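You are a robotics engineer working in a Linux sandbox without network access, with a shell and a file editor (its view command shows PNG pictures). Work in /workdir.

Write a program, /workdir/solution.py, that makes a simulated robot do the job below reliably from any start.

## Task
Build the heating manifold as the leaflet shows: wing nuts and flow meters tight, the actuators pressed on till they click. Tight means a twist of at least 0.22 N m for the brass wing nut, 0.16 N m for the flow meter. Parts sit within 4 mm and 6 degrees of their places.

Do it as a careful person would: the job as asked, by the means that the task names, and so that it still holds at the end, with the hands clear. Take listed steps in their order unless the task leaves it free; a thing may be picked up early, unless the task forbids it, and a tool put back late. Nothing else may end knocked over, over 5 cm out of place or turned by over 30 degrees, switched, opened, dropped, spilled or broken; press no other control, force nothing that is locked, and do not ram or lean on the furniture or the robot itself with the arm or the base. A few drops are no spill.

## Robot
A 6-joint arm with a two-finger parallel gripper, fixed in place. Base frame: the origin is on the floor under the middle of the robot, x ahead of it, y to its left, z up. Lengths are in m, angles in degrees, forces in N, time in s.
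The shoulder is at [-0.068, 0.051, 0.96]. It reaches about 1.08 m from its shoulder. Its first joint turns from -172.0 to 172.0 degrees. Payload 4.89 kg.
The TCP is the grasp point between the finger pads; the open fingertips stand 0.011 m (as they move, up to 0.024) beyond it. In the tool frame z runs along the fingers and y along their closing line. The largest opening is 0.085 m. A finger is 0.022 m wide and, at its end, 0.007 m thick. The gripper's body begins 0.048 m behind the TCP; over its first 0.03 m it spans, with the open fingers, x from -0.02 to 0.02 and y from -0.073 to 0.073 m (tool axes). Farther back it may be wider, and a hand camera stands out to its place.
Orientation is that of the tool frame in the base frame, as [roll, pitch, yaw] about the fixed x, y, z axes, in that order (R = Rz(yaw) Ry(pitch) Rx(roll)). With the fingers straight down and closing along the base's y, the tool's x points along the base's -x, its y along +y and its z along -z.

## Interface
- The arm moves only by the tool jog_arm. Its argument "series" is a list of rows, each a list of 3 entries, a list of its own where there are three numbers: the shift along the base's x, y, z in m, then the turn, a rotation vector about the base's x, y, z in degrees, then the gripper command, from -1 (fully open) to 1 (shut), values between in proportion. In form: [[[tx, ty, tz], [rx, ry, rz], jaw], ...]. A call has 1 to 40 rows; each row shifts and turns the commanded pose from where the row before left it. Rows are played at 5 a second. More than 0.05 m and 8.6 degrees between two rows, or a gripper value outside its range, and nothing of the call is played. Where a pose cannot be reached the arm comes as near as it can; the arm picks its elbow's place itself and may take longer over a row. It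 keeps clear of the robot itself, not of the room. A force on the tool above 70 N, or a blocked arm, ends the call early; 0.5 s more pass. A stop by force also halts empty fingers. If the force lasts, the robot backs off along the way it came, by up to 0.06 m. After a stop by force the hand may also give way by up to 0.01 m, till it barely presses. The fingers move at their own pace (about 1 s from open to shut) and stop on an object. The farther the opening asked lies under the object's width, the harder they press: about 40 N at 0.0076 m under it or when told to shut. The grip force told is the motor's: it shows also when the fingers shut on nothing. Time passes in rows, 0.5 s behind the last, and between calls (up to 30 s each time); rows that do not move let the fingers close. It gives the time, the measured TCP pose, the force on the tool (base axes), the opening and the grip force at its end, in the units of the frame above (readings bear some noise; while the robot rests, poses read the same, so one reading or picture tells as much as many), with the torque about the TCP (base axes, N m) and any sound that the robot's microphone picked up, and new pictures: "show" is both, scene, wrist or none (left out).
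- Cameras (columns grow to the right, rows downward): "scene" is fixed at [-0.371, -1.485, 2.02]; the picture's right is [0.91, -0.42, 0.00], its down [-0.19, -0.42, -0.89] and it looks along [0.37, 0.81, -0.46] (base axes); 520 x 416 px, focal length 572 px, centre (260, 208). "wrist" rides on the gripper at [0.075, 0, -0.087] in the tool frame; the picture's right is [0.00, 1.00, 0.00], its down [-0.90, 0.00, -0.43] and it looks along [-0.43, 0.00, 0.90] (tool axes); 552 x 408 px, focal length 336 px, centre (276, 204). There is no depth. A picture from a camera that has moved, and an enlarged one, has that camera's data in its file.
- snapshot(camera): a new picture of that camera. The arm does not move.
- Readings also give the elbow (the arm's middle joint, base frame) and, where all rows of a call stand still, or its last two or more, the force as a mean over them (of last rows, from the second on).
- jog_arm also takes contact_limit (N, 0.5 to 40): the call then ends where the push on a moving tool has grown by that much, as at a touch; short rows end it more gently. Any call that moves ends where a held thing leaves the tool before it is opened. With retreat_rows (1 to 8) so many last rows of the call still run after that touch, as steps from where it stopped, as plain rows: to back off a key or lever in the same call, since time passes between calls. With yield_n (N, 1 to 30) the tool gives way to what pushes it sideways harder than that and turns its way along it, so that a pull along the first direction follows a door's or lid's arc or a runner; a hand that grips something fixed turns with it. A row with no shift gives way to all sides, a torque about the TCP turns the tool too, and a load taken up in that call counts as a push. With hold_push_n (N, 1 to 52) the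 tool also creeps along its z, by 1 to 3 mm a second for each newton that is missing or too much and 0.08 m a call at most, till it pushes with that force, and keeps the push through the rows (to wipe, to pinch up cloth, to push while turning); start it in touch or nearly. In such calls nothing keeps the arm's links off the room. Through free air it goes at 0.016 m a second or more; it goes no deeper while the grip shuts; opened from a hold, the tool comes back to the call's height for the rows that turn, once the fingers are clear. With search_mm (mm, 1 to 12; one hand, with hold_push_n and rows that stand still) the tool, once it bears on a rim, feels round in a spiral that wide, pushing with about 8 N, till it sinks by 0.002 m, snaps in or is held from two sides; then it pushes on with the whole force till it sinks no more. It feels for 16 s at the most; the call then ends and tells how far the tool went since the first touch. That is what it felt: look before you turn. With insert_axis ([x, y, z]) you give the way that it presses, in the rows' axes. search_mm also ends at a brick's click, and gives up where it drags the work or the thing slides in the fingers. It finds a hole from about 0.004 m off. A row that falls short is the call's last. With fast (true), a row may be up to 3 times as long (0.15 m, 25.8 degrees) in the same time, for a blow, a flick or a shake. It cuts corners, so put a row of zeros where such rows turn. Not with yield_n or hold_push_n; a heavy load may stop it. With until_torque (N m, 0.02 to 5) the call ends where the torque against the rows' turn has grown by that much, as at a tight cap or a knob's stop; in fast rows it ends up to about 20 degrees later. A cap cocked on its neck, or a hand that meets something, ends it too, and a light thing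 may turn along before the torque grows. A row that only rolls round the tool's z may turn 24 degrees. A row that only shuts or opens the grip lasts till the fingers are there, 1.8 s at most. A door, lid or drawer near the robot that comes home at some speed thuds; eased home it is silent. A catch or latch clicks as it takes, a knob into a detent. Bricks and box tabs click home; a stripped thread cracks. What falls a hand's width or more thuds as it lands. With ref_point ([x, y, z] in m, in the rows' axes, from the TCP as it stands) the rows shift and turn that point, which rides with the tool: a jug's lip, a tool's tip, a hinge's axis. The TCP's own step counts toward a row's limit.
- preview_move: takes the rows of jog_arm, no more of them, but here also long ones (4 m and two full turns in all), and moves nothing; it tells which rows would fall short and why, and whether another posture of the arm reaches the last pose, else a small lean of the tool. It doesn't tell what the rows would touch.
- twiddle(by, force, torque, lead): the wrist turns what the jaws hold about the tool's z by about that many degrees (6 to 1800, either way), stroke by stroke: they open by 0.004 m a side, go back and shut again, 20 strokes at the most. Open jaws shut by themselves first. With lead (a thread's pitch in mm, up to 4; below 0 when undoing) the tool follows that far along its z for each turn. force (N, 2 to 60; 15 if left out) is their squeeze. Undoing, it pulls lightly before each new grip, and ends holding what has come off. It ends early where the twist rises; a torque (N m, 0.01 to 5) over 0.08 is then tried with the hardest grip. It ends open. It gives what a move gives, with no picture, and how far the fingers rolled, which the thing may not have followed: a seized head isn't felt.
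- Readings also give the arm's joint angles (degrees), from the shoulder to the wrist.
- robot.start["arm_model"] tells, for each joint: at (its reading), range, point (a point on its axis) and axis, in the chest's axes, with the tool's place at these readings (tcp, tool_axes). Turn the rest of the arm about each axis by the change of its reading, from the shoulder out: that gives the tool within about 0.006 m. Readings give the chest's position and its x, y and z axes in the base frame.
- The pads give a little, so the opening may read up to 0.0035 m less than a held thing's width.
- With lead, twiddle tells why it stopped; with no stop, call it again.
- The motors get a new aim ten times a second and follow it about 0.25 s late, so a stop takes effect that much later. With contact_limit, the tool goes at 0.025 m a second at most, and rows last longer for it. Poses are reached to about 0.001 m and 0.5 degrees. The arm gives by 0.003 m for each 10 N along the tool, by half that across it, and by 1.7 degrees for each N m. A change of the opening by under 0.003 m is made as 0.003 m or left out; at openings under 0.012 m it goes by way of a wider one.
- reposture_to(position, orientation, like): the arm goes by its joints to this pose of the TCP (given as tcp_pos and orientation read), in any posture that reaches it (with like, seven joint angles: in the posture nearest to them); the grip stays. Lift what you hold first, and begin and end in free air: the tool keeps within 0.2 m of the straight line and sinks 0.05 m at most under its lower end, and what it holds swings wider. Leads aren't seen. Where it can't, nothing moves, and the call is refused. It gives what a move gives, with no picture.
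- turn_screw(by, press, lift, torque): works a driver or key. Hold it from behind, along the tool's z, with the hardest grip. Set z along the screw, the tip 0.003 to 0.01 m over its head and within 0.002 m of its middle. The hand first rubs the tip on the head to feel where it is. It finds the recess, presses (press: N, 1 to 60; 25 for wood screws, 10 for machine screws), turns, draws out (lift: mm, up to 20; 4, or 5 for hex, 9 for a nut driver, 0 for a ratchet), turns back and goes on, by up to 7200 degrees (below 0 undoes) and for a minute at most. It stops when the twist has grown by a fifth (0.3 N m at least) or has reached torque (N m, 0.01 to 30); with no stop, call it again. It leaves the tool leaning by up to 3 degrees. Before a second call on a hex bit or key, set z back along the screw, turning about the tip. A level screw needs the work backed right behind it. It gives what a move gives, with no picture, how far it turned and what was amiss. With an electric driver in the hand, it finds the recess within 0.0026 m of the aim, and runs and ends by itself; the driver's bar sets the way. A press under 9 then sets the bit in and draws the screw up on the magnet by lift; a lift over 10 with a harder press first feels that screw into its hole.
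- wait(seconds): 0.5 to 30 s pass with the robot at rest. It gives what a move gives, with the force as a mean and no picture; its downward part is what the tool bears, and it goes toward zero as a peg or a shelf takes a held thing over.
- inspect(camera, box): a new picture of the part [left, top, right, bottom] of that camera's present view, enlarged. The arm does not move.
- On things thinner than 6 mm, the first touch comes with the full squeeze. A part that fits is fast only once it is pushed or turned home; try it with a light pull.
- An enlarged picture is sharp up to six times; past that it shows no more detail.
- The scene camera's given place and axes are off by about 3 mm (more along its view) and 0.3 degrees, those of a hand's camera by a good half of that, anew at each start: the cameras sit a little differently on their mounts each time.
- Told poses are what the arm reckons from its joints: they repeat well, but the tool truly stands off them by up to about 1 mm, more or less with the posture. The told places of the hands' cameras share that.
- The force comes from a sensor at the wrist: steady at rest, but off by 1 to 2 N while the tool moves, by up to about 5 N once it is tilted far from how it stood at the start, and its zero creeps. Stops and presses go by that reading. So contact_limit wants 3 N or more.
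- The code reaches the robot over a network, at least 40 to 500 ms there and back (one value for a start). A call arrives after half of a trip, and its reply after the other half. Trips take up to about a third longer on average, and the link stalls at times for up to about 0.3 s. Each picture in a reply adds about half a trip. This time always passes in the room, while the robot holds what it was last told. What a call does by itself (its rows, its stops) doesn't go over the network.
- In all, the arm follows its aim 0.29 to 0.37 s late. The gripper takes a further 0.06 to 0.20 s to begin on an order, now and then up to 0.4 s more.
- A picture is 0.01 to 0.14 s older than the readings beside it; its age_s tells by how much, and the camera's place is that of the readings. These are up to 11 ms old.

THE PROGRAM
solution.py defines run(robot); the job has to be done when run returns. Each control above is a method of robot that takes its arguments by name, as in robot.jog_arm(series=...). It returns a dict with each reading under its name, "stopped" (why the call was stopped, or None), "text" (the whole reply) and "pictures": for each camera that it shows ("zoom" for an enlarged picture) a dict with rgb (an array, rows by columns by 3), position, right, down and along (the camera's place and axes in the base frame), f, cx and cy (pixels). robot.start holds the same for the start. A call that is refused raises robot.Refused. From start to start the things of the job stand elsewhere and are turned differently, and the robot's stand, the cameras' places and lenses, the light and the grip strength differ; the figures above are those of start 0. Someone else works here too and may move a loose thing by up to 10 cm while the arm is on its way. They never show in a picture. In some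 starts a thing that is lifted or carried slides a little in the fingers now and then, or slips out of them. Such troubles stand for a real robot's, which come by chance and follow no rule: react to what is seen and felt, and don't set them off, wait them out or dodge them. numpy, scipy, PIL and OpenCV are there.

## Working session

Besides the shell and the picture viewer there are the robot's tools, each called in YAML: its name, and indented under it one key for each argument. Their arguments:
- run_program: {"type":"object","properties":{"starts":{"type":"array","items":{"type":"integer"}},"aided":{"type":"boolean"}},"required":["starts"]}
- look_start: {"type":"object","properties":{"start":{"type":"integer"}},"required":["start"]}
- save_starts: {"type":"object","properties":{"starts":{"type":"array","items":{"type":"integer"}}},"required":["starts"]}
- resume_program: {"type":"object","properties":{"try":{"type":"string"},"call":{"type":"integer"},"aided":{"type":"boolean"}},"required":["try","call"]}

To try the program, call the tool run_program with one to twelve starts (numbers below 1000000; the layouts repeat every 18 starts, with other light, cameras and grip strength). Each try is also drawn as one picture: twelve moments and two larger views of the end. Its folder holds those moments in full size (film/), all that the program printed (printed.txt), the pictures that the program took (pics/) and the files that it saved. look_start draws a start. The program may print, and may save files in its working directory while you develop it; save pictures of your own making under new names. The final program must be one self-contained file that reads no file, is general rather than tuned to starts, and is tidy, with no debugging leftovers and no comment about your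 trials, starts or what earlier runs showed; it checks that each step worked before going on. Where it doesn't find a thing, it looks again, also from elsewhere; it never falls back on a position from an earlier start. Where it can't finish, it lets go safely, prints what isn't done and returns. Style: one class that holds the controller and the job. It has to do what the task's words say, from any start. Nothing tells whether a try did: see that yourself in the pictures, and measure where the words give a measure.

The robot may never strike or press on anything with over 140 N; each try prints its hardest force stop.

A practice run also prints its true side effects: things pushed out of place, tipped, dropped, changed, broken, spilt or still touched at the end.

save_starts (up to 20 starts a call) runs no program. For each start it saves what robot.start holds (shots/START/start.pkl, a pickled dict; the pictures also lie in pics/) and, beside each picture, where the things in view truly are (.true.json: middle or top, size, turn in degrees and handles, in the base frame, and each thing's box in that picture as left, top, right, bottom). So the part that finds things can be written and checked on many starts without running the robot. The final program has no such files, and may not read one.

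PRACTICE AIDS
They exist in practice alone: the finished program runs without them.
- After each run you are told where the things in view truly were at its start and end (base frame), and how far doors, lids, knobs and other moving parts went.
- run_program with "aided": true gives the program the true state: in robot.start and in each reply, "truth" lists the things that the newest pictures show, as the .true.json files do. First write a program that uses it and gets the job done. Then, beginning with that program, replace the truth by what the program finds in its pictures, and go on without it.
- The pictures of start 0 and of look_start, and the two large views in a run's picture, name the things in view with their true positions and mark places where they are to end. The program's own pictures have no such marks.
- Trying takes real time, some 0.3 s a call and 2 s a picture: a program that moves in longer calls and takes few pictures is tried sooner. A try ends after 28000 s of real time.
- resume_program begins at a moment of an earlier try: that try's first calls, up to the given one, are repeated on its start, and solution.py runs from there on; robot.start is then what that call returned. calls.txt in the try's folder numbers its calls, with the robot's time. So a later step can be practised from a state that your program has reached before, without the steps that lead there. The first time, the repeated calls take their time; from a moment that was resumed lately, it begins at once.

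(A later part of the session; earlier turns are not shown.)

```bash
cd /workdir && sed -n 361,700p src/g_job.py; cat body.py hooks.py mk.py
```

```text
            self.failed.append(grip.tool)
            self.forget(thing)
            raise Trouble(f"the {thing.name} is not where it was")
        tool, thing.pose = where @ inverse(thing.pose) @ grip.tool, where
        if np.linalg.norm(tool[:3, 3] - grip.tool[:3, 3]) > 4 * MM or np.linalg.norm(turn_between(grip.tool, tool)) > 10:
            return False
        self.failed.append(tool)
        self.glide(shifted(tool, -Z * 5 * MM * grip.skims), contact_limit=4 if grip.skims else 6)
        if np.linalg.norm(tool[:3, 3] - self.tool[:3, 3]) > (4 if grip.skims else 3) * MM:
            raise Trouble(f"the fingers met something by the {thing.name}")
        if grip.skims:
            self.nudge(Z * 0.8 * MM)
        self.grip, self.opening = grip, 0.0
        view = self.look()
        if not self.holding():
            self.set_fingers(grip.width + SLACK)
            raise Trouble(f"the fingers missed the {thing.name}")
        miss = inverse(self.tool) @ tool
        self.held, self.downward = thing, -self.tool[2, :3]
        self.inside = self.sighted = pose(miss[:3, 3] * (1, 0, 1), spin(Y, turn_between(np.eye(4), miss)[1])) @ grip.inside
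        self.fit_held(view, lifted=False)
        self.back_off()
        self.height_over(where)
        self.failed.pop()
        return True

    def fit_held(self, view, lifted=True):
        """Corrects where the held thing sits in the hand.

        One picture tells distance badly, so a lifted thing is compared with how it looked when it was taken,
        and a shift across the line of sight is put down to a slide downward.
        """
        pinch, solids = self.grip.pinch, KINDS[self.held.name].solids
        sight = unit(apply(self.sighted, pinch) - self.mount[:3, 3])
        across, downs = unit(np.cross(Y, sight)), np.array([self.downward, -view.tool[2, :3]])
        ways = np.array([4 * across, Y, (4 if self.held.name == "clamp" else 0.01) * sight]) @ view.tool[:3, :3].T
        starts = [shifted(self.sighted, down * slide) for down in downs for slide in (4 * MM, 8 * MM, 13 * MM) if lifted]
        fits = [fit([view], solids, view.tool @ start, ways, (), self.scene(), (4, 3, 2, 1, 0.5)) for start in [self.sighted, *starts]]
        where, support = max(fits, key=lambda found: found[1] + 0.04 * (found is fits[0]))
        where = inverse(view.tool) @ where
        shift = (where - self.sighted)[:3, 3]
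        self.note("inhand" if lifted else "taken", self.held.name, support, np.array([across, Y, sight]) @ shift / MM, view=view, things=[(self.held.name, view.tool @ where)])
        if support < 0.15:
            return
        slid = lifted and abs(shift @ across) > 1.2 * MM
        leeway = 0.7 ** 2 * np.eye(3) + 4 ** 2 * downs.T @ downs * slid
        blur = 0.3 ** 2 * np.eye(3) + 10 ** 2 * np.outer(sight, sight)
        change = leeway @ np.linalg.solve(leeway + blur, shift)
        self.inside, self.sighted = shifted(self.inside, change), shifted(self.sighted, change) if lifted else where

    def height_over(self, goal):
        """How high the held thing is over a pose. It must still be in the hand."""
        if not self.holding():
            raise Trouble(f"the {self.held.name} has left the hand")
        return (self.tool @ self.inside)[2, 3] - goal[2, 3]

    def hover(self, goal, height):
        """Brings the held thing so high over a goal and sees how it lies in the hand. Gives the view."""
        self.travel(shifted(goal, Z * height) @ inverse(self.inside))
        view = self.look()
        self.height_over(goal)
        self.fit_held(view)
        return view

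    def lower(self, goal, height, push=0):
        """Lines the held thing up so high over a goal, lets it down till it touches, and presses it with so many N."""
        self.settle_at(shifted(goal, Z * height) @ inverse(self.inside))
        idle = self.force[2]
        self.play(line(self.tool, shifted(goal, -Z * 6 * MM) @ inverse(self.inside), 3.5 * MM),
                  contact_limit=8 if self.held.name in BARS else 4)
        if push:
            self.pause(3, hold_push_n=max(idle + push, 1), insert_axis=[0, 0, -1])

    def let_go(self, where):
        self.set_fingers(self.grip.width + SLACK)
        self.held.pose, self.held = where, None
        self.back_off(60 * MM)

    def put_down(self, goal, rest):
        """Lets the held thing go at a goal on the bench, from which it comes to a rest."""
        self.failed.append(goal @ inverse(self.inside))
        self.hover(goal, 25 * MM)
        self.lower(goal, 5 * MM)
        self.note("put", self.held.name, self.height_over(goal) / MM)
        if self.height_over(goal) > 9 * MM:
            raise Trouble(f"the {self.held.name} did not come down where it should")
        self.let_go(rest)
        self.failed.pop()

    def feel_in(self, goal, rim):
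        """Taps the held part down wherever its seat most likely is, until it sinks in. Tells whether it did.

        Where the rim is too low to be told by height alone, the first tap is set on it on purpose.
        """
        shallow, taps = rim < 9 * MM, np.zeros((0, 3))
        aim, top = 4.5 * MM * flat(self.tool[:3, 1]) * shallow, rim + 2 * MM
        for _ in range(14):
            self.lower(shifted(goal, aim), top + 3 * MM, push=6)
            height = self.height_over(goal)
            taps = np.vstack([taps, (self.tool @ self.inside - goal)[:3, 3]])
            top = taps[:, 2].max()
            sunk = taps[:, 2] < (top - 0.62 * rim if shallow else 6 * MM)
            self.note("%.1f,%.1f:%.1f" % tuple(taps[-1] / MM), end=" ")
            if height < -6 * MM or sunk[-1]:
                return height > -6 * MM
            self.nudge(Z * (top + 5 * MM - height))
            aim = likeliest_offset(taps, sunk)
        return False

    def insert(self, goal, index):
        """Sets the held part into its seat and lets it go."""
        thing, step = self.held, STEPS[self.held.name]
        base = self.all_of(step.base)[0]
        place, rim = inverse(base.pose) @ goal, step.rim - step.rest
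        self.clicked = False
        self.failed.append(goal @ inverse(self.inside))
        for attempt in range(3):
            view = self.hover(base.pose @ place, rim + (80 if thing.name in BARS else 24) * MM)
            if self.fit_base(view, thing, (base.pose @ place)[:3, 3]) < 0.2 and attempt == 0:
                self.find_manifold()
                continue
            goal = base.pose @ place
            if self.feel_in(goal, rim):
                self.note("in", thing.name)
                thing.seat = index
                self.let_go(goal)
                return
            self.note("AGAIN", thing.name)
            self.glide(shifted(self.tool, Z * (rim + 20 * MM - self.height_over(goal))))
        raise Trouble(f"the {thing.name} did not go into its seat")

    def true_up(self, bar):
        """Measures, from just over it, where a bar has come to lie in its slots."""
        view = self.look()
        x, y, _ = bar.pose[:3, :3].T
        where, support = fit([view], KINDS[bar.name].solids, bar.pose, (3 * x, 0.5 * y), (0.2 * Z,), self.scene(bar), (4, 2, 1, 0.5))
        self.note("true_up", bar.name, support, (inverse(bar.pose) @ where)[:3, 3] / MM, view=view, things=[(bar.name, where)])
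        if support > 0.3:
            bar.pose = where

    # fastening

    def pinch_pose(self, thing, roll):
        """The tool pose that pinches a nut or a meter from above, at that angle of the last joint."""
        thread = THREADS[thing.name]
        return from_above(thing.pose[:3, 3] + Z * (thread.tips + tip_reach(thread.width)), roll)

    def straddle(self, thing, first):
        """Lowers the open fingers round a nut or a meter in its seat; those of a nut face its wing tips."""
        def lined_up():
            wings = heading(self.pinch_pose(thing, first)[:3, 1]) - heading(thing.pose[:3, 0])
            return self.pinch_pose(thing, first + (wings % 180 if thing.name == "nut" else 0))

        self.travel(shifted(lined_up(), Z * 60 * MM), THREADS[thing.name].width + SLACK)
        view = self.look()
        self.fit_base(view, thing, thing.pose[:3, 3])
        fits = [fit_resting([view], thing.name, start, self.scene(thing), (3, 2, 1, 0.5))
                for start in turned(thing.pose, 20)[:9 if thing.name == "nut" else 1]]
        where, support = max(fits, key=lambda found: found[1])
        self.note("on top", thing.name, support, (where - thing.pose)[:3, 3] / MM, turn_between(thing.pose, where)[2], view=view, things=[(thing.name, where)])
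        if support < 0.15:
            self.forget(thing)
            raise Trouble(f"the {thing.name} is not in its seat")
        thing.pose = pose((where[:3, 3] + thing.pose[:3, 3]) / 2, where[:3, :3])
        if np.linalg.norm(turn_between(self.tool, lined_up())) > 20:
            self.glide(shifted(lined_up(), Z * 60 * MM))
        if self.glide(lined_up(), contact_limit=6):
            raise Trouble(f"the fingers met something by the {thing.name}")

    def twirl(self, degrees, pace, sink=0.0):
        """Poses that first give way to the sideways force, then turn the hand clockwise by so many degrees a row."""
        start = shifted(self.tool, flat(self.force) * 0.1 * MM * (np.linalg.norm(flat(self.force)) > 2))
        return [pose(start[:3, 3] - Z * sink * share, spin(Z, -degrees * share) @ start[:3, :3])
                for share in np.linspace(0, 1, int(np.ceil(abs(degrees) / pace)) + 1)]

    def new_pinch(self, thing, back):
        """Opens, turns the wrist back by so many degrees and pinches again."""
        width, tools = THREADS[thing.name].width, self.twirl(-back, 23)
        self.opening = 0.0
        self.play(tools + tools[-1:] * 3, [width + SLACK] * (len(tools) + 2) + [0.0])
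        self.note("p%.1f/%.0f" % (self.reading["opening"] / MM, np.linalg.norm(flat(self.force))), end=" ")
        if abs(self.reading["opening"] - width) > 2.5 * MM:
            self.set_fingers(width + SLACK)
            raise Trouble(f"the fingers missed the {thing.name}")

    def stroke(self, thing, degrees, pace, **options):
        """Turns the pinched thing on, following its thread. Tells whether the robot stopped early."""
        def sink(turn):
            return STEPS[thing.name].rest * np.ptp(np.minimum(1, (thing.turned + np.array([0, turn])) / THREADS[thing.name].degrees))

        start = self.roll
        stopped = self.play(self.twirl(degrees, pace, sink(degrees)), **options)
        thing.pose = pose(thing.pose[:3, 3] - Z * sink(self.roll - start), spin(Z, start - self.roll) @ thing.pose[:3, :3])
        thing.turned += self.roll - start
        return stopped

    def screw_in(self, thing):
        """Runs a nut or a meter down in long strokes, then tightens it in short ones until the wrist feels its twist."""
        thread = THREADS[thing.name]
        lowest = shifted(self.pinch_pose(thing, 0), -Z * STEPS[thing.name].rest)[:3, 3]
        first, last = roll_window(relief(self.scene(thing)), lowest, thread.width + SLACK)
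        stride = 180 if thing.name == "nut" else last - first
        self.note("window", first, last)
        self.straddle(thing, first)
        zero, snug_at, felt = self.reading["torque"][2], None, 0
        self.new_pinch(thing, 0)
        while felt < 2:
            if thing.turned > 2 * thread.degrees:
                raise Trouble(f"the {thing.name} does not get tight")
            if self.roll > (first + stride if snug_at is None else last) - 5:
                self.new_pinch(thing, stride)
            if snug_at is None:
                degrees = max(first + stride - self.roll, 5)
                far = thing.turned + degrees < thread.degrees - 240
                if self.stroke(thing, degrees, 23 if far else 11, until_torque=0.1):
                    snug_at = thing.turned
                    self.note("snug", round(snug_at), self.reading["stopped"][17:40], end=" | ")
                self.note("s%.0f" % np.linalg.norm(flat(self.force)), end=" ")
            else:
                self.stroke(thing, 4, 2)
                twist = self.reading["torque"][2] - zero
                self.note("t", twist, end=" ")
                felt += twist > thread.twist
                if twist < 0.08 and thing.turned > snug_at + 20:
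                    snug_at = None
        self.note("tight", round(thing.turned), (self.tool[:3, 3] - lowest) / MM)
        self.set_fingers(thread.width + SLACK)
        self.back_off(70 * MM)

    def press_on(self, thing):
        """Presses an actuator down by its cap, ever harder, until it clicks."""
        home = self.seat_of(thing.name, thing.seat)
        cap = home[:3, 3] + Z * (56 * MM + tip_reach(0))
        first, last = roll_window(relief(self.scene(thing)), cap, 0)
        now = np.clip(self.roll, first, last)
        if not self.clicked:
            self.travel(from_above(cap + Z * 25 * MM, now), 0.0)
            self.glide(from_above(cap - Z * 4 * MM, now), contact_limit=4)
            self.note("cap", (self.tool[:3, 3] - cap) / MM)
            if abs(self.tool[2, 3] - cap[2] - 1 * MM) > 3 * MM:
                raise Trouble("the actuator does not sit on its adapter")
            for force in (25, 40, 52, 52):
                if not self.clicked:
                    self.pause(5, hold_push_n=force)
            self.note("pressed", force, (self.tool[:3, 3] - cap) / MM, self.reading.get("heard"), self.clicked)
            self.back_off()
        if not self.clicked:
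            raise Trouble("the actuator did not click")
        thing.pose = home

    # the job

    def seated(self, name, index):
        return next((thing for thing in self.all_of(name) if thing.seat == index), None)

    def install(self, name, index):
        """Fills one seat and fastens what is in it."""
        for _ in range(8):
            if self.seated(name, index):
                break
            thing, move, final = self.plan(name, index)
            self.note("plan", name, index, thing.name, "final" if final else "STOPOVER", round(angle(move.grip.tool[:3, 2], -Z)), move.cost)
            if self.pick_up(thing, move.grip):
                if final:
                    self.insert(move.goal, index)
                else:
                    self.put_down(move.goal, move.rest)
        thing = self.seated(name, index)
        if thing is None:
            raise Trouble(f"no {name} got to its seat")
        if name in THREADS:
            self.screw_in(thing)
        elif name == "actuator":
            self.press_on(thing)
        elif name in BARS:
            self.true_up(thing)
        thing.done = True

    def free_hand(self):
        """Draws the hand clear, and puts what it still holds down as that lay before."""
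        self.back_off(60 * MM)
        thing = self.held
        if thing and self.holding():
            stops, maps = [thing.pose], self.room()
            if thing.name in STOPOVERS:
                stops += self.stopovers(thing, shifted(thing.pose, -flat(thing.pose[:3, 3]) - Z * BENCH))
            stop = min(stops, key=lambda at: round(min(narrowness(maps, shifted(at, Z * 2 * MM) @ inverse(self.inside), self.grip.width), 99)))
            self.put_down(stop, stop)
        elif thing:
            self.forget(thing)
            self.held = None

    def clear_site(self):
        """Moves away the parts that the manifold would shut in."""
        for _ in range(8):
            moves = ((thing, self.move_aside(thing, self.frame.pose[:3, 3])) for thing in self.shut_in())
            thing, move = next((pair for pair in moves if pair[1]), (None, None))
            if not move:
                return
            self.note("aside", thing.name, round(angle(move.grip.tool[:3, 2], -Z)), move.cost)
            if self.pick_up(thing, move.grip):
                self.put_down(move.goal, move.rest)

    def persist(self, names, action):
        """Does an action with the named parts; after a trouble it frees the hand, looks again and starts over."""
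        place, self.failed = None, []
        for attempts_left in range(7, -1, -1):
            try:
                if place is not None:
                    self.free_hand()
                    self.find_manifold()
                    self.review(names, place)
                action()
                self.checkpoint()
                return
            except Trouble as trouble:
                self.note("TROUBLE", trouble)
                self.checkpoint()
                if not attempts_left:
                    raise
                place = self.tool[:3, 3]

    def build(self):
        if self.area is None:
            self.survey()
            self.checkpoint()
            self.persist(STEPS, self.clear_site)
        for name, step in STEPS.items():
            for index in range(len(step.places)):
                if not (self.seated(name, index) and self.seated(name, index).done):
                    self.persist([name], functools.partial(self.install, name, index))
def run(robot):
    b=Dev(robot)
    try: b.build(); print('DONE')
    except Exception as e:
        import traceback; b.out.write(traceback.format_exc()); b.out.flush(); print('EXC',repr(e)[:150])

import pickle,base64,time
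np.set_printoptions(precision=2,suppress=True,linewidth=170)
NAMES={'manifold frame':'frame','flow bar':'flow bar','return bar':'return bar','bar clamp':'clamp','lock ring':'ring','brass wing nut':'nut','flow meter':'meter','valve actuator':'actuator'}
class Spy:
    def __init__(s,r): s.r=r; s.n=0; s.start=r.start; s.Refused=r.Refused; s.log=open('log.txt','w')
    def __getattr__(s,k):
        f=getattr(s.r,k)
        def g(**a):
            s.n+=1; out=f(**a)
            rows=a.get('series'); b={k:v for k,v in a.items() if k!='series'}
            if rows: b['rows']=len(rows); b['d']=np.sum([r[0] for r in rows],0)*1e3; b['r']=np.sum([r[1] for r in rows],0); b['jaw']=round(rows[-1][2],2)
            s.log.write(f"{s.n} {k} {b}\n    -> "+' | '.join(l for l in out['text'].split('\n') if not l.startswith(('chest','elbow')))+'\n'); s.log.flush()
            return out
        return g
def dump_view(v,name):
    cv2.imwrite(name+'.png',v.rgb[:,:,::-1])
    pickle.dump(dict(tool=v.tool,pose=v.pose,f=v.f,centre=v.centre,rgb=v.rgb,opening=v.opening,bench=v.bench),open(name+'.pkl','wb'))
def overlay(v,items,name,others=()):
    im=(255*(v.rgb[:,:,::-1]/255.)**.8).astype(np.uint8)
    for solids,where in items:
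        if any(s.colour in v.maps for s in solids):
            for p in outline(v,solids,where,others,count=700)[1]: im[min(int(p[1]),im.shape[0]-1),min(int(p[0]),im.shape[1]-1)]=(0,255,0)
    cv2.imwrite(name+'.png',im[::-1,::-1])
class Dev(ManifoldBuilder):
    def __init__(s,robot):
        super().__init__(Spy(robot)); s.out=open('notes.txt','w')
        if 'STATE' in globals():
            s.__dict__.update(pickle.loads(base64.b64decode(STATE))); s.reading=robot.start; s.robot.n=s.calls
    def view_of(s,picture,*a,**k):
        v=super().view_of(picture,*a,**k); v.opening=s.reading['opening']; v.bench=s.bench_colour; v.n=s.robot.n
        pickle.dump(dict(tool=v.tool,pose=v.pose,f=v.f,centre=v.centre,rgb=v.rgb,opening=v.opening,bench=v.bench,scene=[(t.name,t.pose,t.seat) for t in s.things if t is not s.held],truth=s.reading.get('truth'),held=s.held and (s.held.name,s.inside,s.grip,s.downward,s.sighted)),open('v%03d.pkl'%s.robot.n,'wb')); return v
    def checkpoint(s):
        s.calls=s.robot.n
        pickle.dump({k:v for k,v in s.__dict__.items() if k not in('robot','reading','out')},open('state%03d.pkl'%s.robot.n,'wb'))
    def note(s,*a,view=None,things=(),solids=None,end='\n'):
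        f=lambda x:'%.2f'%x if isinstance(x,float) else np.array2string(x,precision=1,suppress_small=True) if isinstance(x,np.ndarray) else str(x)
        line=('%d t%d '%(s.robot.n,s.reading['time']) if end=='\n' else '')+' '.join(map(f,a)); s.out.write(line+end); s.out.flush()
        if a[0].isupper(): print(line[:150])
        if view is not None and s.reading.get('truth'):
            items=things or [('frame',s.frame.pose)]
            if things and s.held: items=[(s.held.name,view.tool@s.inside)]
            for n,w in items:
                c=apply(w,KINDS[n].corners); c=(c.min(0)+c.max(0))/2 if 'bar' not in n else None
                c=middle_of(n,w)
                d=[np.array(q['centre'])-c for q in s.reading['truth'] if NAMES.get(q['name'])==n]
                if d: s.out.write('      truth-est %s %s\n'%(n,(min(d,key=np.linalg.norm)*1e3).round(1)))
        if view is not None: overlay(view,solids or [(KINDS[n].solids,w) for n,w in things],('b%03d' if solids else 'o%03d')%view.n)
# mk.py [body.py] -> solution.py ; body files add dev hooks and define run()
import sys,glob
s=''.join(open(f).read() for f in sorted(glob.glob('/workdir/src/[a-y]_*.py')))
if len(sys.argv)>1:
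    s+=open('/workdir/hooks.py').read()+open(sys.argv[1]).read()
    if len(sys.argv)>2:
        import base64; s+='\nSTATE=%r\n'%base64.b64encode(open(sys.argv[2],'rb').read())
else: s+=open('/workdir/src/z_run.py').read()
open('/workdir/solution.py','w').write(s); compile(s,'solution.py','exec')
```

```bash
cd /workdir && for d in runs/026_* runs/028_*; do echo $d $(stat -c %y $d/notes.txt | cut -c12-19) first $(ls -tr $d/*.pkl | head -1 | xargs stat -c %y | cut -c12-19) $(tail -1 $d/calls.txt | cut -c1-80) $(ls $d/v*.pkl | wc -l); done; grep -h -B3 -A1 "left the" runs/0{23,26,28}_*/notes.txt | cut -c1-220 | head -80; du -sh runs; df -h /workdir | tail -1
```

```text
runs/026_start0 04:12:35 first 03:46:19 565 1454.7 s jog_arm 90
runs/026_start10 04:13:11 first 03:46:20 545 1479.1 s jog_arm 90
runs/026_start14 04:24:21 first 03:46:18 1224 2384.7 s jog_arm 407
runs/026_start16 04:11:56 first 03:46:19 570 1362.2 s jog_arm 92
runs/026_start4 04:17:16 first 03:46:34 634 1668.6 s jog_arm 109
runs/026_start9 03:55:42 first 03:46:31 293 642.2 s jog_arm 109
runs/028_start14 07:19:37 first 07:08:38 601 1044.8 s jog_arm 296
runs/028_start3 07:31:38 first 07:08:39 570 1508.7 s jog_arm 93
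runs/028_start5 07:53:08 first 07:08:39 1060 2240.5 s jog_arm 116
runs/028_start6 07:33:25 first 07:08:38 812 1587.2 s jog_arm 101
runs/028_start7 07:27:44 first 07:08:49 549 1252.2 s jog_arm 89
runs/028_start9 07:47:39 first 07:08:50 1437 2887.1 s jog_arm 427
      truth-est nut [ 2.7 -1.4 -0.4]
223 t497 taken nut 0.56 [-0.6  0.1  2.4] 1.24
      truth-est nut [ 1.8 -0.5 -0.4]
226 t505 TROUBLE the nut has left the hand
229 t511 base 0.56 [ 0.7  0.8 -0. ] 0.37
--
      truth-est flow bar [-0.2 -0.7 -0.2]
106 t208 taken flow bar 0.29 [-0.3  0.1 -0. ]
      truth-est flow bar [-0.4 -1.  -0.3]
108 t211 TROUBLE the arm stopped in row 6: the held thing left the tool; the commanded pose is now the measured one
111 t216 base 0.31 [ 0.1 -0.  -0. ] -0.12
--
      truth-est nut [ 0.9  0.2 -0.4]
162 t434 taken nut 0.71 [-0.7 -0.1  0. ]
      truth-est nut [ 0.1 -0.3 -0.4]
164 t437 TROUBLE the arm stopped in row 5: the held thing left the tool; the commanded pose is now the measured one
167 t446 base 0.68 [ 0.5 -0.1 -0. ] 0.03
--
      truth-est meter [1.  0.  0.4]
334 t898 taken meter 0.40 [-0.5 -0.4  0. ]
      truth-est meter [ 1.  -0.2  0.4]
335 t899 TROUBLE the meter has left the hand
338 t908 base 0.68 [ 0.2  0.5 -0. ] -0.08
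--
      truth-est actuator [ 0.6 -0.9 -0.5]
778 t1625 taken actuator 0.57 [0.6 0.  0. ]
      truth-est actuator [ 0.1 -0.5 -0.5]
780 t1630 TROUBLE the arm stopped in row 15: the held thing left the tool; the commanded pose is now the measured one
783 t1635 base 0.54 [ 1.2  0.9 -0. ] 0.01
4.4G	runs
/dev/vda        252G  6.1G   76G   8% /
```

```bash
cd /workdir && cat dev.py st.py tih2.py nts.py lg.py tplan2.py /tmp/ed.py; ls runs/028_start3 | grep -v "^[vobs][0-9t]" | head; cat runs/028_start3/printed.txt | tail -20
```

```text
import os,pickle,glob,sys
_d=os.path.dirname(os.path.abspath(__file__))
for _f in sorted(glob.glob(_d+'/src/[a-f]_*.py')): exec(compile(open(_f).read(),_f,'exec'))
np.set_printoptions(precision=4,suppress=True,linewidth=150)
if 'MOUNT' not in globals(): MOUNT=pose((0.075,0,-0.087),Rotation.from_euler('xz',(-25.47,90),degrees=True).as_matrix())
def rundir(st): return glob.glob(f'/workdir/runs/00[56]_start{st}')[0]+'/'
def benchcol(st): return np.median(pickle.load(open(rundir(st)+'s1.pkl','rb'))[0]['rgb'][20:250].reshape(-1,3),0)
def truth(st): return pickle.load(open(rundir(st)+'truth.pkl','rb'))
def mkview(f,st,corr=np.eye(4),hand=True):
    pic,l=pickle.load(open(f if f.endswith('.pkl') else f+'.pkl','rb'))
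    R=Rotation.from_matrix(np.c_[pic['right'],pic['down'],pic['along']]).as_matrix()
    told=pose(pic['position'],R)
    v=SimpleNamespace(told=told,pose=told@corr,f=pic['f'],centre=np.array([pic['cx'],pic['cy']]),size=np.array(pic['rgb'].shape[1::-1]),rgb=pic['rgb'],maps=colour_maps(pic['rgb'],benchcol(st)),hand=[])
    tool=pose(l['tcp_pos'],Rotation.from_euler('xyz',l['orientation'],degrees=True).as_matrix()); v.tool=tool
    if '/00' not in f or '/008' in f:
        Rt=R@MOUNT[:3,:3].T; v.tool=tool=pose(tool[:3,3],Rt); v.told=tool@MOUNT; v.pose=v.told@corr
    if hand: v.hand=[(hand_shape(round(l['opening']/MM))[:8],tool)]
    return v
def draw(view,items,scale=1.0,others=(),gamma=0.8):
    im=(255*(view.rgb[:,:,::-1]/255.)**gamma).astype(np.uint8)
    im=cv2.resize(im,None,fx=scale,fy=scale,interpolation=cv2.INTER_CUBIC)
    for solids,where in items:
        P,px,n,c=outline(view,solids,where,others,count=900)
        for p in px*scale:
            im[min(int(p[1]),im.shape[0]-1),min(int(p[0]),im.shape[1]-1)]=(0,255,0)
    return im[::-1,::-1].copy()
def stack(ims,cols,name):
    rows=[ims[i:i+cols] for i in range(0,len(ims),cols)]
    out=[]
    for r in rows:
        H=max(i.shape[0] for i in r); out.append(np.hstack([np.pad(i,((0,H-i.shape[0]),(0,0),(0,0))) for i in r]))
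    W=max(i.shape[1] for i in out)
    cv2.imwrite(f'/workdir/pics/{name}.png',np.vstack([np.pad(i,((0,0),(0,W-i.shape[1]),(0,0))) for i in out]))
def loadview(f,mount=None,bench=None):
    d=pickle.load(open(f,'rb')); rgb=d['rgb']
    b=bench if bench is not None else d['bench'] if d['bench'] is not None else np.median(rgb[...,1])*np.array([1.23,1,0.77])
    return SimpleNamespace(tool=d['tool'],pose=d['pose'] if mount is None else d['tool']@mount,f=d['f'],centre=d['centre'],size=np.array(rgb.shape[1::-1]),rgb=rgb,maps=colour_maps(rgb,b),
        hand=[(hand_shape(round(d['opening']/MM))[:8],d['tool'])],opening=d['opening'],bench=b)
from dev import *
exec(open('src/g_job.py').read())
def builder(run,n):
    b=ManifoldBuilder(SimpleNamespace(start={})); b.__dict__.update(pickle.load(open(f'runs/{run}/state{n:03d}.pkl','rb'))); b.note=lambda *a,**k:None; return b
from dev import *
def load(f):
    d=pickle.load(open(f,'rb')); v=SimpleNamespace(**d); v.size=np.array(v.rgb.shape[1::-1]); v.maps=colour_maps(v.rgb,v.bench)
    v.hand=[(hand_shape(round(v.opening/MM))[:8],v.tool)]; v.others=[(KINDS[n].solids,p) for n,p,s in v.scene]; return v
def one(v,name,start,pinch,sig,others):
    axes=v.tool[:3,:3].T
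    sight=unit(apply(v.tool@start,pinch)-v.pose[:3,3])
    w,s=fit([v],KINDS[name].solids,v.tool@start,(4*unit(np.cross(axes[1],sight)),axes[1]),(axes[1]*sig,) if sig>1 else (),others,(4,3,2,1,.5),pinch)
    return inverse(v.tool)@w,s
if __name__=='__main__':
  for run in sys.argv[1:]:
    fs=sorted(glob.glob(f'runs/{run}/v*.pkl')); H=[pickle.load(open(f,'rb'))['held'] for f in fs]; out=[]
    for i in range(1,len(fs)):
        if H[i] and not H[i-1]:
            name,inside,grip,down,_=H[i]; a,b=load(fs[i-1]),load(fs[i]); at=a.tool@grip.inside
            oa=[(s,p) for s,p in a.others if np.linalg.norm((p-at)[:3,3])>0.008]
            sight=unit(apply(grip.inside,grip.pinch)-(inverse(a.tool)@a.pose)[:3,3]); lat=unit(np.cross(Y,sight))
            p0=apply(grip.inside,grip.pinch); r=[]
            A,sa=one(a,name,grip.inside,grip.pinch,.3,oa); Bq,sb=one(b,name,A,grip.pinch,.3,b.others); C,sc=one(b,name,A,grip.pinch,6,b.others)
            pa,pb=apply(A,grip.pinch),apply(Bq,grip.pinch)
            out.append('%s%s%d %.1f>%.1f (%.2f|%+.2f %.0f)'%(fs[i][-7:-4],name[0],angle(down,Z),(pa-p0)@lat*1e3,(pb-pa)@lat*1e3,sb,sc-sb,turn_between(A,C)[1]))
    print(run,'; '.join(out),flush=True)
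# nt.py RUN a b [regex] : notes between calls a and b, with truth errors joined
import sys,re
run,a,b=sys.argv[1],int(sys.argv[2]),int(sys.argv[3]); pat=sys.argv[4] if len(sys.argv)>4 else ''
t=open(f'runs/{run}/notes.txt').read().replace('\n      truth-est',' T'); n=0
for l in t.split('\n'):
    m=re.search(r'(?:^| )(\d+) t\d+ ',l)
    if m: n=int(m.group(1))
    if a<=n<=b and re.search(pat,l):
        l=re.sub(r' t\d+ ',' ',l); l=re.sub(r'stopped in row \d+: ','',l); l=l.replace('; the commanded pose is now the measured one','').replace('it sank and bears again, or is held from two sides','sank'); l=re.sub(r'\[ +','[',re.sub(r'  +',' ',l))
        l=re.sub(r'(p\d+\.\d/\d+ s\d+ ){2,}','.. ',l); print(l[:int(sys.argv[5]) if len(sys.argv)>5 else 200])
# lg.py RUN a b : compact call log
import sys,re
run,a,b=sys.argv[1],int(sys.argv[2]),int(sys.argv[3]); t=open(f'runs/{run}/log.txt').read().replace('\n    -> ',' => ')
for l in t.split('\n'):
    if l and a<=int(l.split()[0])<=b:
        n=l.split()[0]; arg,_,rep=l.partition(' => ')
        arg=re.sub(r"array|np\.float64|['(){}]| jog_arm|r: \[0\., 0\., 0\.\]","",arg); arg=re.sub(r'(\d\.\d)\d',r'\1',arg).replace(' ','').replace('contact_limit','cl').replace('insert_axis:[0,0,-1],','').replace(',r:[0.,0.,0.]','').replace('rows:','n')[len(n):]
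        g=lambda k:(re.search(k+r': (\[[^\]]*\]|[-\d.]+)',rep) or [0,''])[1].replace(' ','')
        p=eval(g('tcp_pos')); ex=' '.join(x for x in rep.split(' | ') if re.match('heard|stopped|out of|search|felt|it ',x))
        print(n,arg,'=> t%s'%g('time'),'[%.1f %.1f %.1f]'%tuple(1e3*x for x in p),g('orientation'),'F'+g('contact_force'),'T'+g('torque'),'o%.1f'%(1e3*float(g('opening'))),re.sub('; the commanded.*','',ex)[:110])
from dev import *
import time
exec(open('src/g_job.py').read())
for st in map(int,sys.argv[1:]):
    W=pickle.load(open(f'/tmp/world{st}.pkl','rb')); b=ManifoldBuilder(SimpleNamespace(start={})); t0=time.time()
    for n,w in W: b.add(n,w@pose(rotation=spin(Z,float(os.environ.get("ROLL",0)))) if n=="nut" else w)
    b.frame=b.things[0]; b.area=ConvexHull([t.pose[:2,3] for t in b.things if t.name!='carton']).equations; out=[]
    for th in b.shut_in():
        m=b.move_aside(th,b.frame.pose[:3,3]); out.append('ASIDE:'+th.name+('%d/%d'%(angle(m.grip.tool[:3,2],-Z),m.grip.width*1e3) if m else 'FAIL'))
        if m: th.pose=m.rest
    for name,step in STEPS.items():
        for k in range(min(len(step.places),len(b.all_of(name)))):
            L=[]
            for it in range(6):
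                try: th,m,final=b.plan(name,k)
                except Trouble as e: L.append('FAIL'); break
                L.append(('' if th.name==name else th.name[0].upper())+('' if final else 'M%d/'%angle(m.goal[:3,2],Z))+'%d'%angle(m.grip.tool[:3,2],-Z)+('!' if narrowness(relief(b.scene(th)),m.grip.tool,m.grip.width)>1 else '')+('' if m.grip.width==HOLDS[th.name][0].width else '[%d]'%(m.grip.width*1e3)))
                th.pose=m.rest
                if final:
                    th.seat=k
                    th.pose=shifted(m.goal,-Z*step.rest); break
            out.append(name[0]+':'+','.join(L))
    print(st,'%.0fs'%(time.time()-t0),' '.join(out[:]).replace('f:0 r:0 ',''),flush=True)
import sys
def sub(f,a,b):
    p='/workdir/src/'+f; s=open(p).read()
    assert s.count(a)==1,(f,s.count(a),a[:60]); open(p,'w').write(s.replace(a,b))
def between(f,a,z,b):
    p='/workdir/src/'+f; s=open(p).read()
    assert s.count(a)==1,(f,s.count(a),a[:60]); i=s.index(a); j=s.index(z,i+1) if z else len(s); open(p,'w').write(s[:i]+b+s[j:])
calls.txt
film
film.png
log.txt
notes.txt
pics
printed.txt
solution.py
DONE
```

```bash
cd /workdir; python3 nts.py 028_start5 440 700 'ring|AGAIN|TROUBLE' 330 | head -30
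```

```text
446 plan ring 0 ring final 0 0.30
448 hover ring 0.67 [-0.2 -0.5 0. ] -0.60 T ring [-0.9 0.4 -0.5]
450 taken ring 0.68 [-0.1 0. -0. ] T ring [-0.9 -0.5 0.5]
453 inhand ring 0.54 [-0.2 0.7 -0. ] T ring [-0.4 0.2 -0.4]
0.3,-0.4:-0.4 457 in ring
459 plan ring 1 ring final 0 0.30
461 hover ring 0.67 [0.2 -0.3 0. ] 4.79 T ring [-1. 0.2 -0.5]
463 taken ring 0.63 [0.1 -0.2 0. ] T ring [-1.1 -0.5 0.5]
466 inhand ring 0.46 [-0.5 0.4 -0. ] T ring [0.1 0.5 0.3]
0.1,-0.4:-0.7 470 in ring
472 plan ring 2 ring final 0 0.30
474 hover ring 0.62 [-0.1 -0.3 0. ] -5.42 T ring [-0.3 -0.3 -0.5]
476 taken ring 0.65 [0.2 0. -0. ] T ring [-0.4 0.2 0.5]
479 inhand ring 0.58 [-0.4 0.4 -0. ] T ring [-0.1 0.2 0.6]
0.3,-0.1:25.7 -0.8,-0.5:21.9 -0.3,1.5:25.6 0.5,-0.1:19.2 0.7,0.1:25.2 0.6,0.1:20.0 0.7,0.2:24.3 0.8,0.1:16.6 1.0,-0.1:24.1 0.7,0.1:19.5 0.7,0.0:15.1 1.0,0.1:23.4 0.7,0.0:21.2 0.8,-0.1:14.4 545 AGAIN ring
548 inhand ring 0.70 [-3.3 -0.4 -0. ] T ring [-0.3 -0.9 3.1]
-0.1,0.2:1.7 551 in ring
553 plan ring 3 ring final 0 0.30
555 hover ring 0.68 [-0.2 -0.1 0. ] -4.38 T ring [-0.2 0.1 -0.5]
557 taken ring 0.68 [0.1 -0. -0. ] T ring [-0.3 0.2 0.5]
560 inhand ring 0.62 [-0.7 0.1 -0. ] T ring [-0.3 0.8 0.7]
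0.0,-1.0:34.0 -0.2,-0.1:32.3 0.5,-0.2:33.7 0.2,0.8:36.2 -1.1,-0.8:34.1 -0.6,0.1:34.3 2.1,0.6:38.8 -2.7,1.5:39.2 0.7,-1.0:37.2 -0.4,2.1:37.8 0.5,-1.5:37.8 -2.9,-0.2:39.1 1.8,2.5:38.1 -0.1,-1.6:37.9 626 AGAIN ring
629 inhand ring 0.65 [-0.7 0.2 -0. ] T ring [-0.3 0.5 0.3]
-0.1,-1.6:23.1 0.0,-1.7:22.0 0.0,-1.7:20.8 0.2,-1.9:20.4 -0.1,-1.3:24.8 0.4,-1.8:21.4 0.1,-1.6:21.3 -0.2,-1.5:21.8 -0.0,-1.0:25.8 0.0,-1.5:22.4 0.0,-1.2:24.4 0.1,-1.5:19.7 0.2,-1.4:17.0 -0.0,-0.9:25.7 695 AGAIN ring
698 inhand ring 0.67 [-0.1 0. 0. ] T ring [0. 1.4 0.7]
```

```bash
cd /workdir && python3 nts.py 028_start9 95 400 '' 260 | grep -v "^stock" | head -90
```

```text
106 plan flow bar 0 flow bar final 0 0.00
108 hover flow bar 0.67 [-0.8 0.4 0. ] -0.19 T flow bar [0.9 -1.2 -0.2]
110 taken flow bar 0.39 [-0.4 -0.4 -0. ] T flow bar [1.1 -1.1 -0.2]
113 inhand flow bar 0.32 [-0.5 0.1 0. ] T flow bar [1.7 -1.8 0. ]
113 base 0.61 [-0.5 0. -0. ] -0.06 T frame [0.5 -1.3 0.6]
0.5,-0.5:-0.5 117 in flow bar
120 true_up flow bar 0.49 [2.3 -0.1 0. ] T flow bar [0.8 -0.8 -0.3]
120 plan return bar 0 return bar final 0 0.00
122 hover return bar 0.59 [-1. -0.7 0. ] -0.60 T return bar [0.7 0.3 -0.2]
124 taken return bar 0.43 [0. -0.1 -0. ] T return bar [0.6 -0.8 -0.2]
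127 inhand return bar 0.41 [0.1 -0.3 -0. ] T return bar [0. -0.6 -0.1]
127 base 0.46 [-0.4 0.5 -0. ] 0.14 T frame [1. -1.3 0.6]
0.2,0.2:-0.2 131 in return bar
134 true_up return bar 0.60 [0.1 0.2 0. ] T return bar [0.3 -0.2 -0.3]
134 plan clamp 0 clamp final 0 0.00
136 hover clamp 0.53 [0.8 -1.6 0. ] 0.37 T clamp [1. -0.4 -0. ]
138 taken clamp 0.42 [0.7 -0.3 -1. ] T clamp [0.4 -0.4 -0. ]
141 inhand clamp 0.48 [0.1 -0.1 0.4] T clamp [2.2 0.3 0.1]
141 base 0.54 [-0.1 0.4 -0. ] -0.00 T frame [1.5 -1.9 0.6]
0.1,-0.8:12.8 0.1,1.3:17.6 -0.9,0.2:16.1 1.9,0.0:16.2 -1.2,-2.1:-3.0 163 in clamp
165 plan clamp 1 clamp final 0 0.00
167 hover clamp 0.52 [-1.4 -0.7 0. ] 0.37 T clamp [1.6 -0.4 -0. ]
169 taken clamp 0.52 [-0.5 -0.5 2.3] T clamp [1.8 -1. -0.1]
172 inhand clamp 0.48 [0.2 0.2 -1.1] T clamp [0.1 -2.1 -0.1]
172 base 0.39 [-0.3 -0.7 -0. ] -0.05 T frame [1.6 -2.3 0.6]
0.2,0.3:4.8 175 in clamp
177 plan nut 0 nut final 45 3.28
179 hover nut 0.55 [-0.2 -1. 0. ] 0.88 T nut [0.3 0.3 -0.4]
181 taken nut 0.42 [0.1 -0.2 -0. ] T nut [0.6 0.3 0.6]
184 inhand nut 0.50 [0.5 -0.6 -0. ] T nut [2.5 -1.6 0. ]
184 base 0.32 [-0.4 0. -0. ] 0.04 T frame [1.8 -1.8 0.6]
-3.3,-2.5:2.2 0.4,-0.6:1.9 -0.7,1.3:3.2 1.7,1.3:3.3 -0.2,-0.5:2.0 -2.1,-0.8:2.5 -0.2,-2.5:3.6 0.8,-1.1:3.8 -0.7,-0.2:3.1 0.4,-0.9:3.8 0.1,-0.3:3.7 0.1,-0.0:3.5 -0.8,-0.9:2.4 -0.1,-1.0:3.1 250 AGAIN nut
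253 inhand nut 0.43 [0.3 -0.6 -0. ] T nut [1.9 -1.9 -0.6]
253 base 0.35 [-0.5 0.3 -0. ] 0.03 T frame [2.1 -1.8 0.6]
-3.0,-3.0:2.5 -0.4,-0.4:2.3 0.9,1.0:3.5 0.7,-1.0:2.4 -1.5,1.6:3.3 -2.5,-0.0:2.9 -0.5,-2.2:2.1 2.8,-0.8:3.8 0.8,2.6:3.9 -0.3,-2.3:1.8 297 in nut
299 window -160 160
301 base 0.26 [-0.6 -1. -0. ] -0.03 T frame [1.5 -2.2 0.6]
301 on top nut 0.61 [0.1 -0.5 0. ] -5.46 T nut [1.8 -1.3 0.5]
.. p38.4/0 snug 2158 : the torque grew by th | s0 t 0.09 t 0.11 t 0.14 t 0.17 t 0.17 t 0.28 t 0.34 t 0.33 t 0.38 t 0.48 338 tight 2196 [-0.1 -1.5 -1.3]
340 plan nut 1 nut STOPOVER 22 10.47
342 hover nut 0.48 [-3.4 -3.9 0. ] -17.97 T nut [1.6 -2.5 -0.4]
342 plan nut 1 nut STOPOVER 23 10.47
345 hover nut 0.71 [-0.7 -0.6 0. ] -1.09 T nut [2.1 -2. -0.4]
347 taken nut 0.62 [0.2 -0. -0. ] T nut [1.2 -2.1 -0.4]
350 inhand nut 0.69 [-0.5 0. 3.9] T nut [1.1 -1.8 -0.4]
352 put nut 0.53
354 plan nut 1 nut final 45 3.28
356 hover nut 0.54 [1.3 -2.7 -0. ] 0.59 T nut [1.8 0. -0.4]
356 plan nut 1 nut STOPOVER 0 4.72
358 hover nut 0.72 [1.3 0.9 0. ] -0.17 T nut [0.5 -0.9 -0.4]
362 TROUBLE the fingers missed the nut
365 base 0.60 [0.8 0.3 -0. ] 0.10 T frame [2.2 -1.1 0.6]
369 plan nut 1 nut final 45 3.28
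371 hover nut 0.62 [-1.5 -0.7 4.3] -2.05 T nut [1.4 -1.2 -0.3]
371 plan nut 1 nut STOPOVER 30 5.34
373 hover nut 0.72 [0.3 0.1 0. ] 0.25 T nut [1.1 -1.3 -0.3]
376 taken nut 0.63 [0.9 -0.2 -0. ] T nut [1.1 -1.3 -0.3]
379 inhand nut 0.74 [-0.5 -0.1 3.6] T nut [-0. -1.9 -0.3]
382 put nut -0.42
384 plan nut 1 nut final 0 0.00
386 hover nut 0.57 [2.6 1.4 0. ] 0.12 T nut [0.4 -0.4 -0.2]
388 taken nut 0.55 [-0.3 -0.5 -0. ] T nut [0.9 -0.9 -0.3]
391 inhand nut 0.57 [0.5 0.1 6.5] T nut [1.1 -0.8 -0.1]
391 base 0.36 [0.5 -0.2 -0. ] -0.04 T frame [1.4 -1.4 0.6]
-2.4,2.9:2.5 0.1,-0.3:-0.1 399 in nut
```

```bash
cd /workdir && python3 lg.py 028_start5 479 492 | cut -c1-210; echo; python3 lg.py 028_start5 560 568 | cut -c1-210; echo; python3 lg.py 028_start9 157 176 | cut -c1-210;  echo; python3 lg.py 028_start9 356 362 | cut -c1-210
```

```text
479 show:wrist,n1,d:[0.,0.,0.],jaw:1.0 => t1285.6 [678.1 -252.1 926.1] [-179.8,-0.3,95.0] F[0.4,1.2,0.0] T[-0.17,0.08,-0.01] o28.0 
480 cl:6,n1,d:[-0.3,0.9,-18.8],r:[-0.0,-0.2,0.2],jaw:1.0 => t1287.7 [678.4 -251.1 907.5] [179.8,0.0,95.5] F[0.6,1.4,-0.2] T[-0.19,0.09,-0.01] o28.0 
481 cl:6,n1,d:[-0.6,-0.0,-0.2],r:[0.1,0.2,-0.2],jaw:1.0 => t1289.0 [677.7 -250.6 906.5] [-179.8,-0.3,95.0] F[0.7,0.8,-0.7] T[-0.11,0.12,-0.01] o28.0 
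482 cl:4,n15,d:[0.1,-0.5,-50.9],r:[-0.0,-0.2,0.2],jaw:1.0 => t1291.2 [678.2 -251.3 893.2] [-179.8,-0.3,95.0] F[1.0,-0.2,-1.2] T[-0.14,0.0,0.0] o28.0 stopped in row 6: the force on the tool changed by as much as
483 hold_push_n:5.3,n3,d:[0.,0.,0.],jaw:1.0 => t1292.8 [678.1 -251.2 887.2] [-180.0,-0.2,95.0] F[2.4,-1.1,0.9] T[-0.15,-0.02,0.01] o28.0 
484 n1,d:[0.,0.,5.],jaw:1.0 => t1294.0 [677.9 -251.3 892.3] [-180.0,-0.2,95.0] F[1.1,1.0,-1.0] T[-0.17,0.12,-0.01] o28.0 
485 cl:6,n1,d:[-1.5,-0.0,-2.1],r:[0.,0.,0.2],jaw:1.0 => t1295.2 [677.3 -251.7 891.1] [179.7,0.0,95.5] F[5.7,-1.0,0.0] T[-0.21,0.02,0.02] o28.0 
486 cl:6,n1,d:[-0.9,0.3,-0.9],r:[0.1,0.3,-0.2],jaw:1.0 => t1296.4 [677.1 -251.9 890.7] [179.8,0.0,95.0] F[4.7,-2.3,1.7] T[-0.21,-0.01,0.0] o28.0 
487 cl:4,n11,d:[-0.7,0.5,-35.1],r:[0.1,0.2,0.2],jaw:1.0 => t1297.9 [677.3 -251.7 889.3] [179.9,-0.2,94.9] F[3.3,-0.5,-2.4] T[-0.25,-0.02,-0.02] o28.0 stopped in row 3: the force on the tool changed by as much a
488 hold_push_n:7.7,n3,d:[0.,0.,0.],jaw:1.0 => t1299.6 [677.0 -251.7 883.4] [179.9,-0.3,94.9] F[4.8,-2.3,1.9] T[-0.18,-0.03,0.0] o28.0 
489 n1,d:[0.,0.,8.8],jaw:1.0 => t1300.8 [677.1 -251.6 889.8] [180.0,-0.4,94.9] F[6.1,-2.5,-3.6] T[-0.23,-0.06,-0.01] o27.5 
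490 cl:6,n1,d:[0.5,2.2,0.4],r:[-0.2,-0.0,0.3],jaw:1.0 => t1302.0 [677.3 -251.3 890.1] [-179.5,0.1,95.3] F[6.7,-7.5,-3.4] T[-0.29,-0.02,-0.02] o27.5 
491 cl:6,n1,d:[0.3,1.9,0.1],r:[0.3,-0.4,-0.0],jaw:1.0 => t1303.2 [677.5 -249.6 891.4] [179.9,-0.1,95.6] F[5.0,-9.2,-3.0] T[-0.25,-0.02,-0.02] o27.2 
492 cl:4,n11,d:[0.1,0.2,-35.8],r:[0.0,0.1,-0.3],jaw:1.0 => t1304.7 [677.5 -249.6 891.3] [179.9,-0.1,95.6] F[0.8,0.6,-0.8] T[-0.16,0.06,-0.01] o27.2 stopped in row 3: the force on the tool changed by as much as 

560 show:wrist,n1,d:[0.,0.,0.],jaw:1.0 => t1412.8 [681.5 -301.3 925.5] [-179.5,0.0,95.2] F[0.5,1.0,-0.7] T[-0.13,0.09,0.0] o27.5 
561 cl:6,n1,d:[0.4,0.5,-18.9],r:[0.1,-0.4,-0.1],jaw:1.0 => t1415.0 [681.8 -300.7 906.3] [179.8,0.0,94.7] F[0.3,0.6,-0.8] T[-0.08,0.05,0.0] o27.5 
562 cl:4,n15,d:[0.1,-0.0,-51.4],r:[0.0,0.2,0.3],jaw:1.0 => t1416.9 [681.7 -301.4 897.8] [179.8,0.0,94.7] F[0.6,0.1,-0.5] T[-0.13,0.09,-0.01] o27.5 stopped in row 5: the force on the tool changed by as much as w
563 hold_push_n:5.2,n3,d:[0.,0.,0.],jaw:1.0 => t1418.5 [681.9 -301.6 894.8] [179.9,0.2,94.6] F[-1.4,-2.4,0.3] T[-0.1,0.11,0.0] o27.5 
564 n1,d:[0.,0.,5.],jaw:1.0 => t1419.8 [682.4 -300.9 898.8] [179.9,0.0,94.7] F[-0.2,-0.2,-0.5] T[-0.12,0.11,-0.01] o27.5 
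565 cl:6,n1,d:[-0.6,1.1,-1.],r:[0.0,0.1,0.3],jaw:1.0 => t1421.0 [681.9 -300.5 898.7] [179.8,0.3,95.1] F[1.0,-2.3,0.4] T[-0.23,0.08,-0.02] o27.5 
566 cl:6,n1,d:[-0.1,0.7,-0.9],r:[0.3,0.2,-0.0],jaw:1.0 => t1422.3 [681.6 -300.7 898.9] [179.6,0.0,95.1] F[2.5,-4.3,2.1] T[-0.29,0.0,-0.02] o27.5 
567 cl:4,n13,d:[0.1,0.9,-44.0],r:[0.0,0.4,-0.0],jaw:1.0 => t1423.9 [681.7 -300.1 897.1] [179.7,-0.3,95.1] F[1.3,-2.6,0.1] T[-0.13,0.07,0.0] o27.2 stopped in row 3: the force on the tool changed by as much as wa
568 hold_push_n:8.1,n3,d:[0.,0.,0.],jaw:1.0 => t1425.5 [681.8 -300.9 893.1] [180.0,-0.3,95.0] F[0.9,-5.0,1.8] T[-0.21,0.09,-0.02] o27.2 

157 cl:6,n1,d:[2.8,0.1,1.2],r:[0.0,0.0,0.0],jaw:1.0 => t303.1 [433.1 692.8 852.1] [-179.9,0.0,-138.9] F[-0.5,-0.3,-0.8] T[0.02,-0.07,-0.02] o20.0 
158 cl:4,n8,d:[-0.4,0.1,-26.5],r:[0.0,0.0,0.0],jaw:1.0 => t304.6 [432.8 692.8 847.7] [-179.9,0.0,-138.9] F[0.2,0.1,0.3] T[-0.02,-0.02,-0.01] o20.0 stopped in row 4: the force on the tool changed by as much as w
159 hold_push_n:5.2,n3,d:[0.,0.,0.],jaw:1.0 => t306.0 [432.8 692.8 847.7] [-179.9,0.0,-138.9] F[-1.0,-1.0,5.9] T[-0.06,-0.02,-0.01] o20.0 
160 n1,d:[0.,0.,6.4],jaw:1.0 => t307.1 [432.8 693.0 850.7] [-179.9,0.0,-138.9] F[0.2,-0.2,-0.8] T[0.01,0.02,-0.01] o20.0 
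161 cl:6,n1,d:[-3.3,-2.0,1.4],r:[0.0,0.0,0.0],jaw:1.0 => t308.1 [429.5 690.9 851.7] [-179.9,0.0,-138.9] F[0.2,0.3,-0.7] T[-0.06,0.04,-0.01] o20.0 
162 cl:4,n8,d:[-0.0,0.0,-26.1],r:[0.0,0.0,0.0],jaw:1.0 => t310.7 [430.1 690.4 828.5] [179.4,0.0,-139.0] F[0.0,-0.3,0.4] T[-0.04,-0.09,-0.07] o20.0 stopped in row 8: the force on the tool changed by as much as w
163 hold_push_n:5.3,n3,d:[0.,0.,0.],jaw:1.0 => t312.2 [429.9 690.4 828.5] [179.5,0.0,-139.1] F[1.3,-1.1,5.1] T[-0.01,-0.13,-0.12] o20.0 
164 n1,d:[0.,0.,0.],jaw:0.2 => t314.0 [430.0 690.3 828.5] [179.4,0.0,-139.0] F[-0.7,0.2,0.3] T[-0.04,-0.08,-0.02] o30.4 
165 n3,d:[0.4,-0.4,60.],jaw:0.2 => t315.5 [430.0 690.2 885.2] [179.4,0.0,-139.0] F[-0.4,0.1,-0.4] T[0.0,-0.06,-0.03] o30.4 
166 n15,d:[103.7,-428.0,-54.0],r:[-0.5,-0.2,-25.5],jaw:0.2 => t319.5 [533.2 262.2 831.5] [-179.7,-0.1,-164.2] F[-0.1,0.1,0.0] T[-0.02,0.01,-0.02] o30.4 
167 show:wrist,n1,d:[0.,0.,0.],jaw:0.2 => t320.5 [533.2 262.2 831.5] [-179.7,-0.1,-164.2] F[-0.5,0.1,-0.3] T[-0.03,-0.04,-0.02] o30.4 
168 cl:6,n3,d:[-0.8,-0.7,-60.3],r:[0.3,-0.0,-0.0],jaw:0.2 => t323.8 [532.3 261.7 771.7] [179.8,0.1,-164.2] F[-0.1,0.3,-0.1] T[-0.04,-0.01,-0.02] o30.4 
169 show:wrist,n1,d:[0.,0.,0.],jaw:1.0 => t325.4 [532.1 261.9 770.7] [179.8,0.1,-164.2] F[-1.2,-0.4,5.1] T[-0.06,0.37,-0.01] o20.0 
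170 n2,d:[0.0,-0.1,50.],jaw:1.0 => t326.7 [531.9 260.8 821.2] [179.8,0.1,-164.2] F[-0.1,-0.1,-0.4] T[0.0,-0.02,-0.02] o20.0 
171 n26,d:[76.8,227.8,52.0],r:[-0.3,0.3,-154.6],jaw:1.0 => t332.9 [609.6 488.9 873.3] [-179.7,0.0,40.9] F[-0.3,-0.9,-0.1] T[0.1,-0.06,-0.03] o20.0 
172 show:wrist,n1,d:[0.,0.,0.],jaw:1.0 => t333.9 [609.6 489.1 873.5] [-179.9,0.2,40.9] F[0.1,0.3,-0.5] T[-0.04,0.0,-0.02] o20.0 
173 cl:6,n1,d:[-1.2,-1.0,-19.1],r:[-0.0,-0.1,0.1],jaw:1.0 => t335.6 [608.4 488.1 854.9] [-179.9,0.2,40.9] F[0.0,0.1,-0.5] T[-0.02,-0.01,-0.01] o20.0 
174 cl:4,n9,d:[-0.0,-0.0,-30.2],r:[-0.0,-0.1,0.1],jaw:1.0 => t337.5 [608.2 488.6 841.1] [179.8,-0.1,41.4] F[0.6,0.7,-1.5] T[0.01,-0.04,-0.05] o20.0 stopped in row 6: the force on the tool changed by as much as 
175 hold_push_n:5.5,n3,d:[0.,0.,0.],jaw:1.0 => t338.9 [608.3 488.4 835.5] [179.7,-0.2,41.4] F[2.1,2.2,0.5] T[-0.06,-0.05,-0.01] o20.0 
176 n1,d:[0.,0.,0.],jaw:0.2 => t340.3 [608.3 487.6 833.6] [-179.9,0.2,41.4] F[0.1,0.2,-0.3] T[-0.03,0.01,-0.03] o30.4 

356 show:wrist,n1,d:[0.,0.,0.],jaw:-0.1 => t676.4 [688.6 229.8 824.4] [-179.8,45.1,-129.0] F[-0.5,0.2,-2.1] T[0.15,-0.16,-0.04] o49.2 
357 n11,d:[6.6,4.4,-1.5],r:[-34.3,29.2,1.3],jaw:-0.1 => t680.9 [695.3 234.4 822.7] [-179.8,-0.1,-128.7] F[0.0,-0.2,-0.2] T[0.01,0.01,0.0] o49.2 
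358 show:wrist,n1,d:[0.,0.,0.],jaw:-0.1 => t681.9 [695.4 234.4 822.9] [-179.8,-0.1,-128.7] F[0.0,0.3,-0.4] T[-0.06,0.01,0.0] o49.2 
359 cl:4,n3,d:[1.1,0.7,-65.0],r:[0.2,0.0,-0.1],jaw:-0.1 => t685.7 [696.8 235.2 759.7] [-179.9,-0.1,-128.7] F[0.2,0.3,0.4] T[-0.02,0.08,-0.01] o49.2 stopped in row 3: the force on the tool changed by as much as 
360 n1,d:[0.,0.,0.8],jaw:-0.1 => t686.7 [696.7 235.4 760.8] [-179.8,-0.1,-128.7] F[-0.3,0.2,-0.2] T[-0.03,-0.02,-0.01] o49.2 
361 show:wrist,n1,d:[0.,0.,0.],jaw:1.0 => t688.7 [696.1 234.9 762.6] [180.0,0.3,-128.7] F[-0.6,0.7,5.0] T[-0.03,0.01,-0.02] o4.0 
362 n1,d:[0.,0.,0.],jaw:-0.1 => t690.8 [695.9 234.9 762.8] [179.9,0.3,-128.7] F[-0.2,0.6,-0.5] T[-0.1,-0.02,-0.01] o48.4 
```

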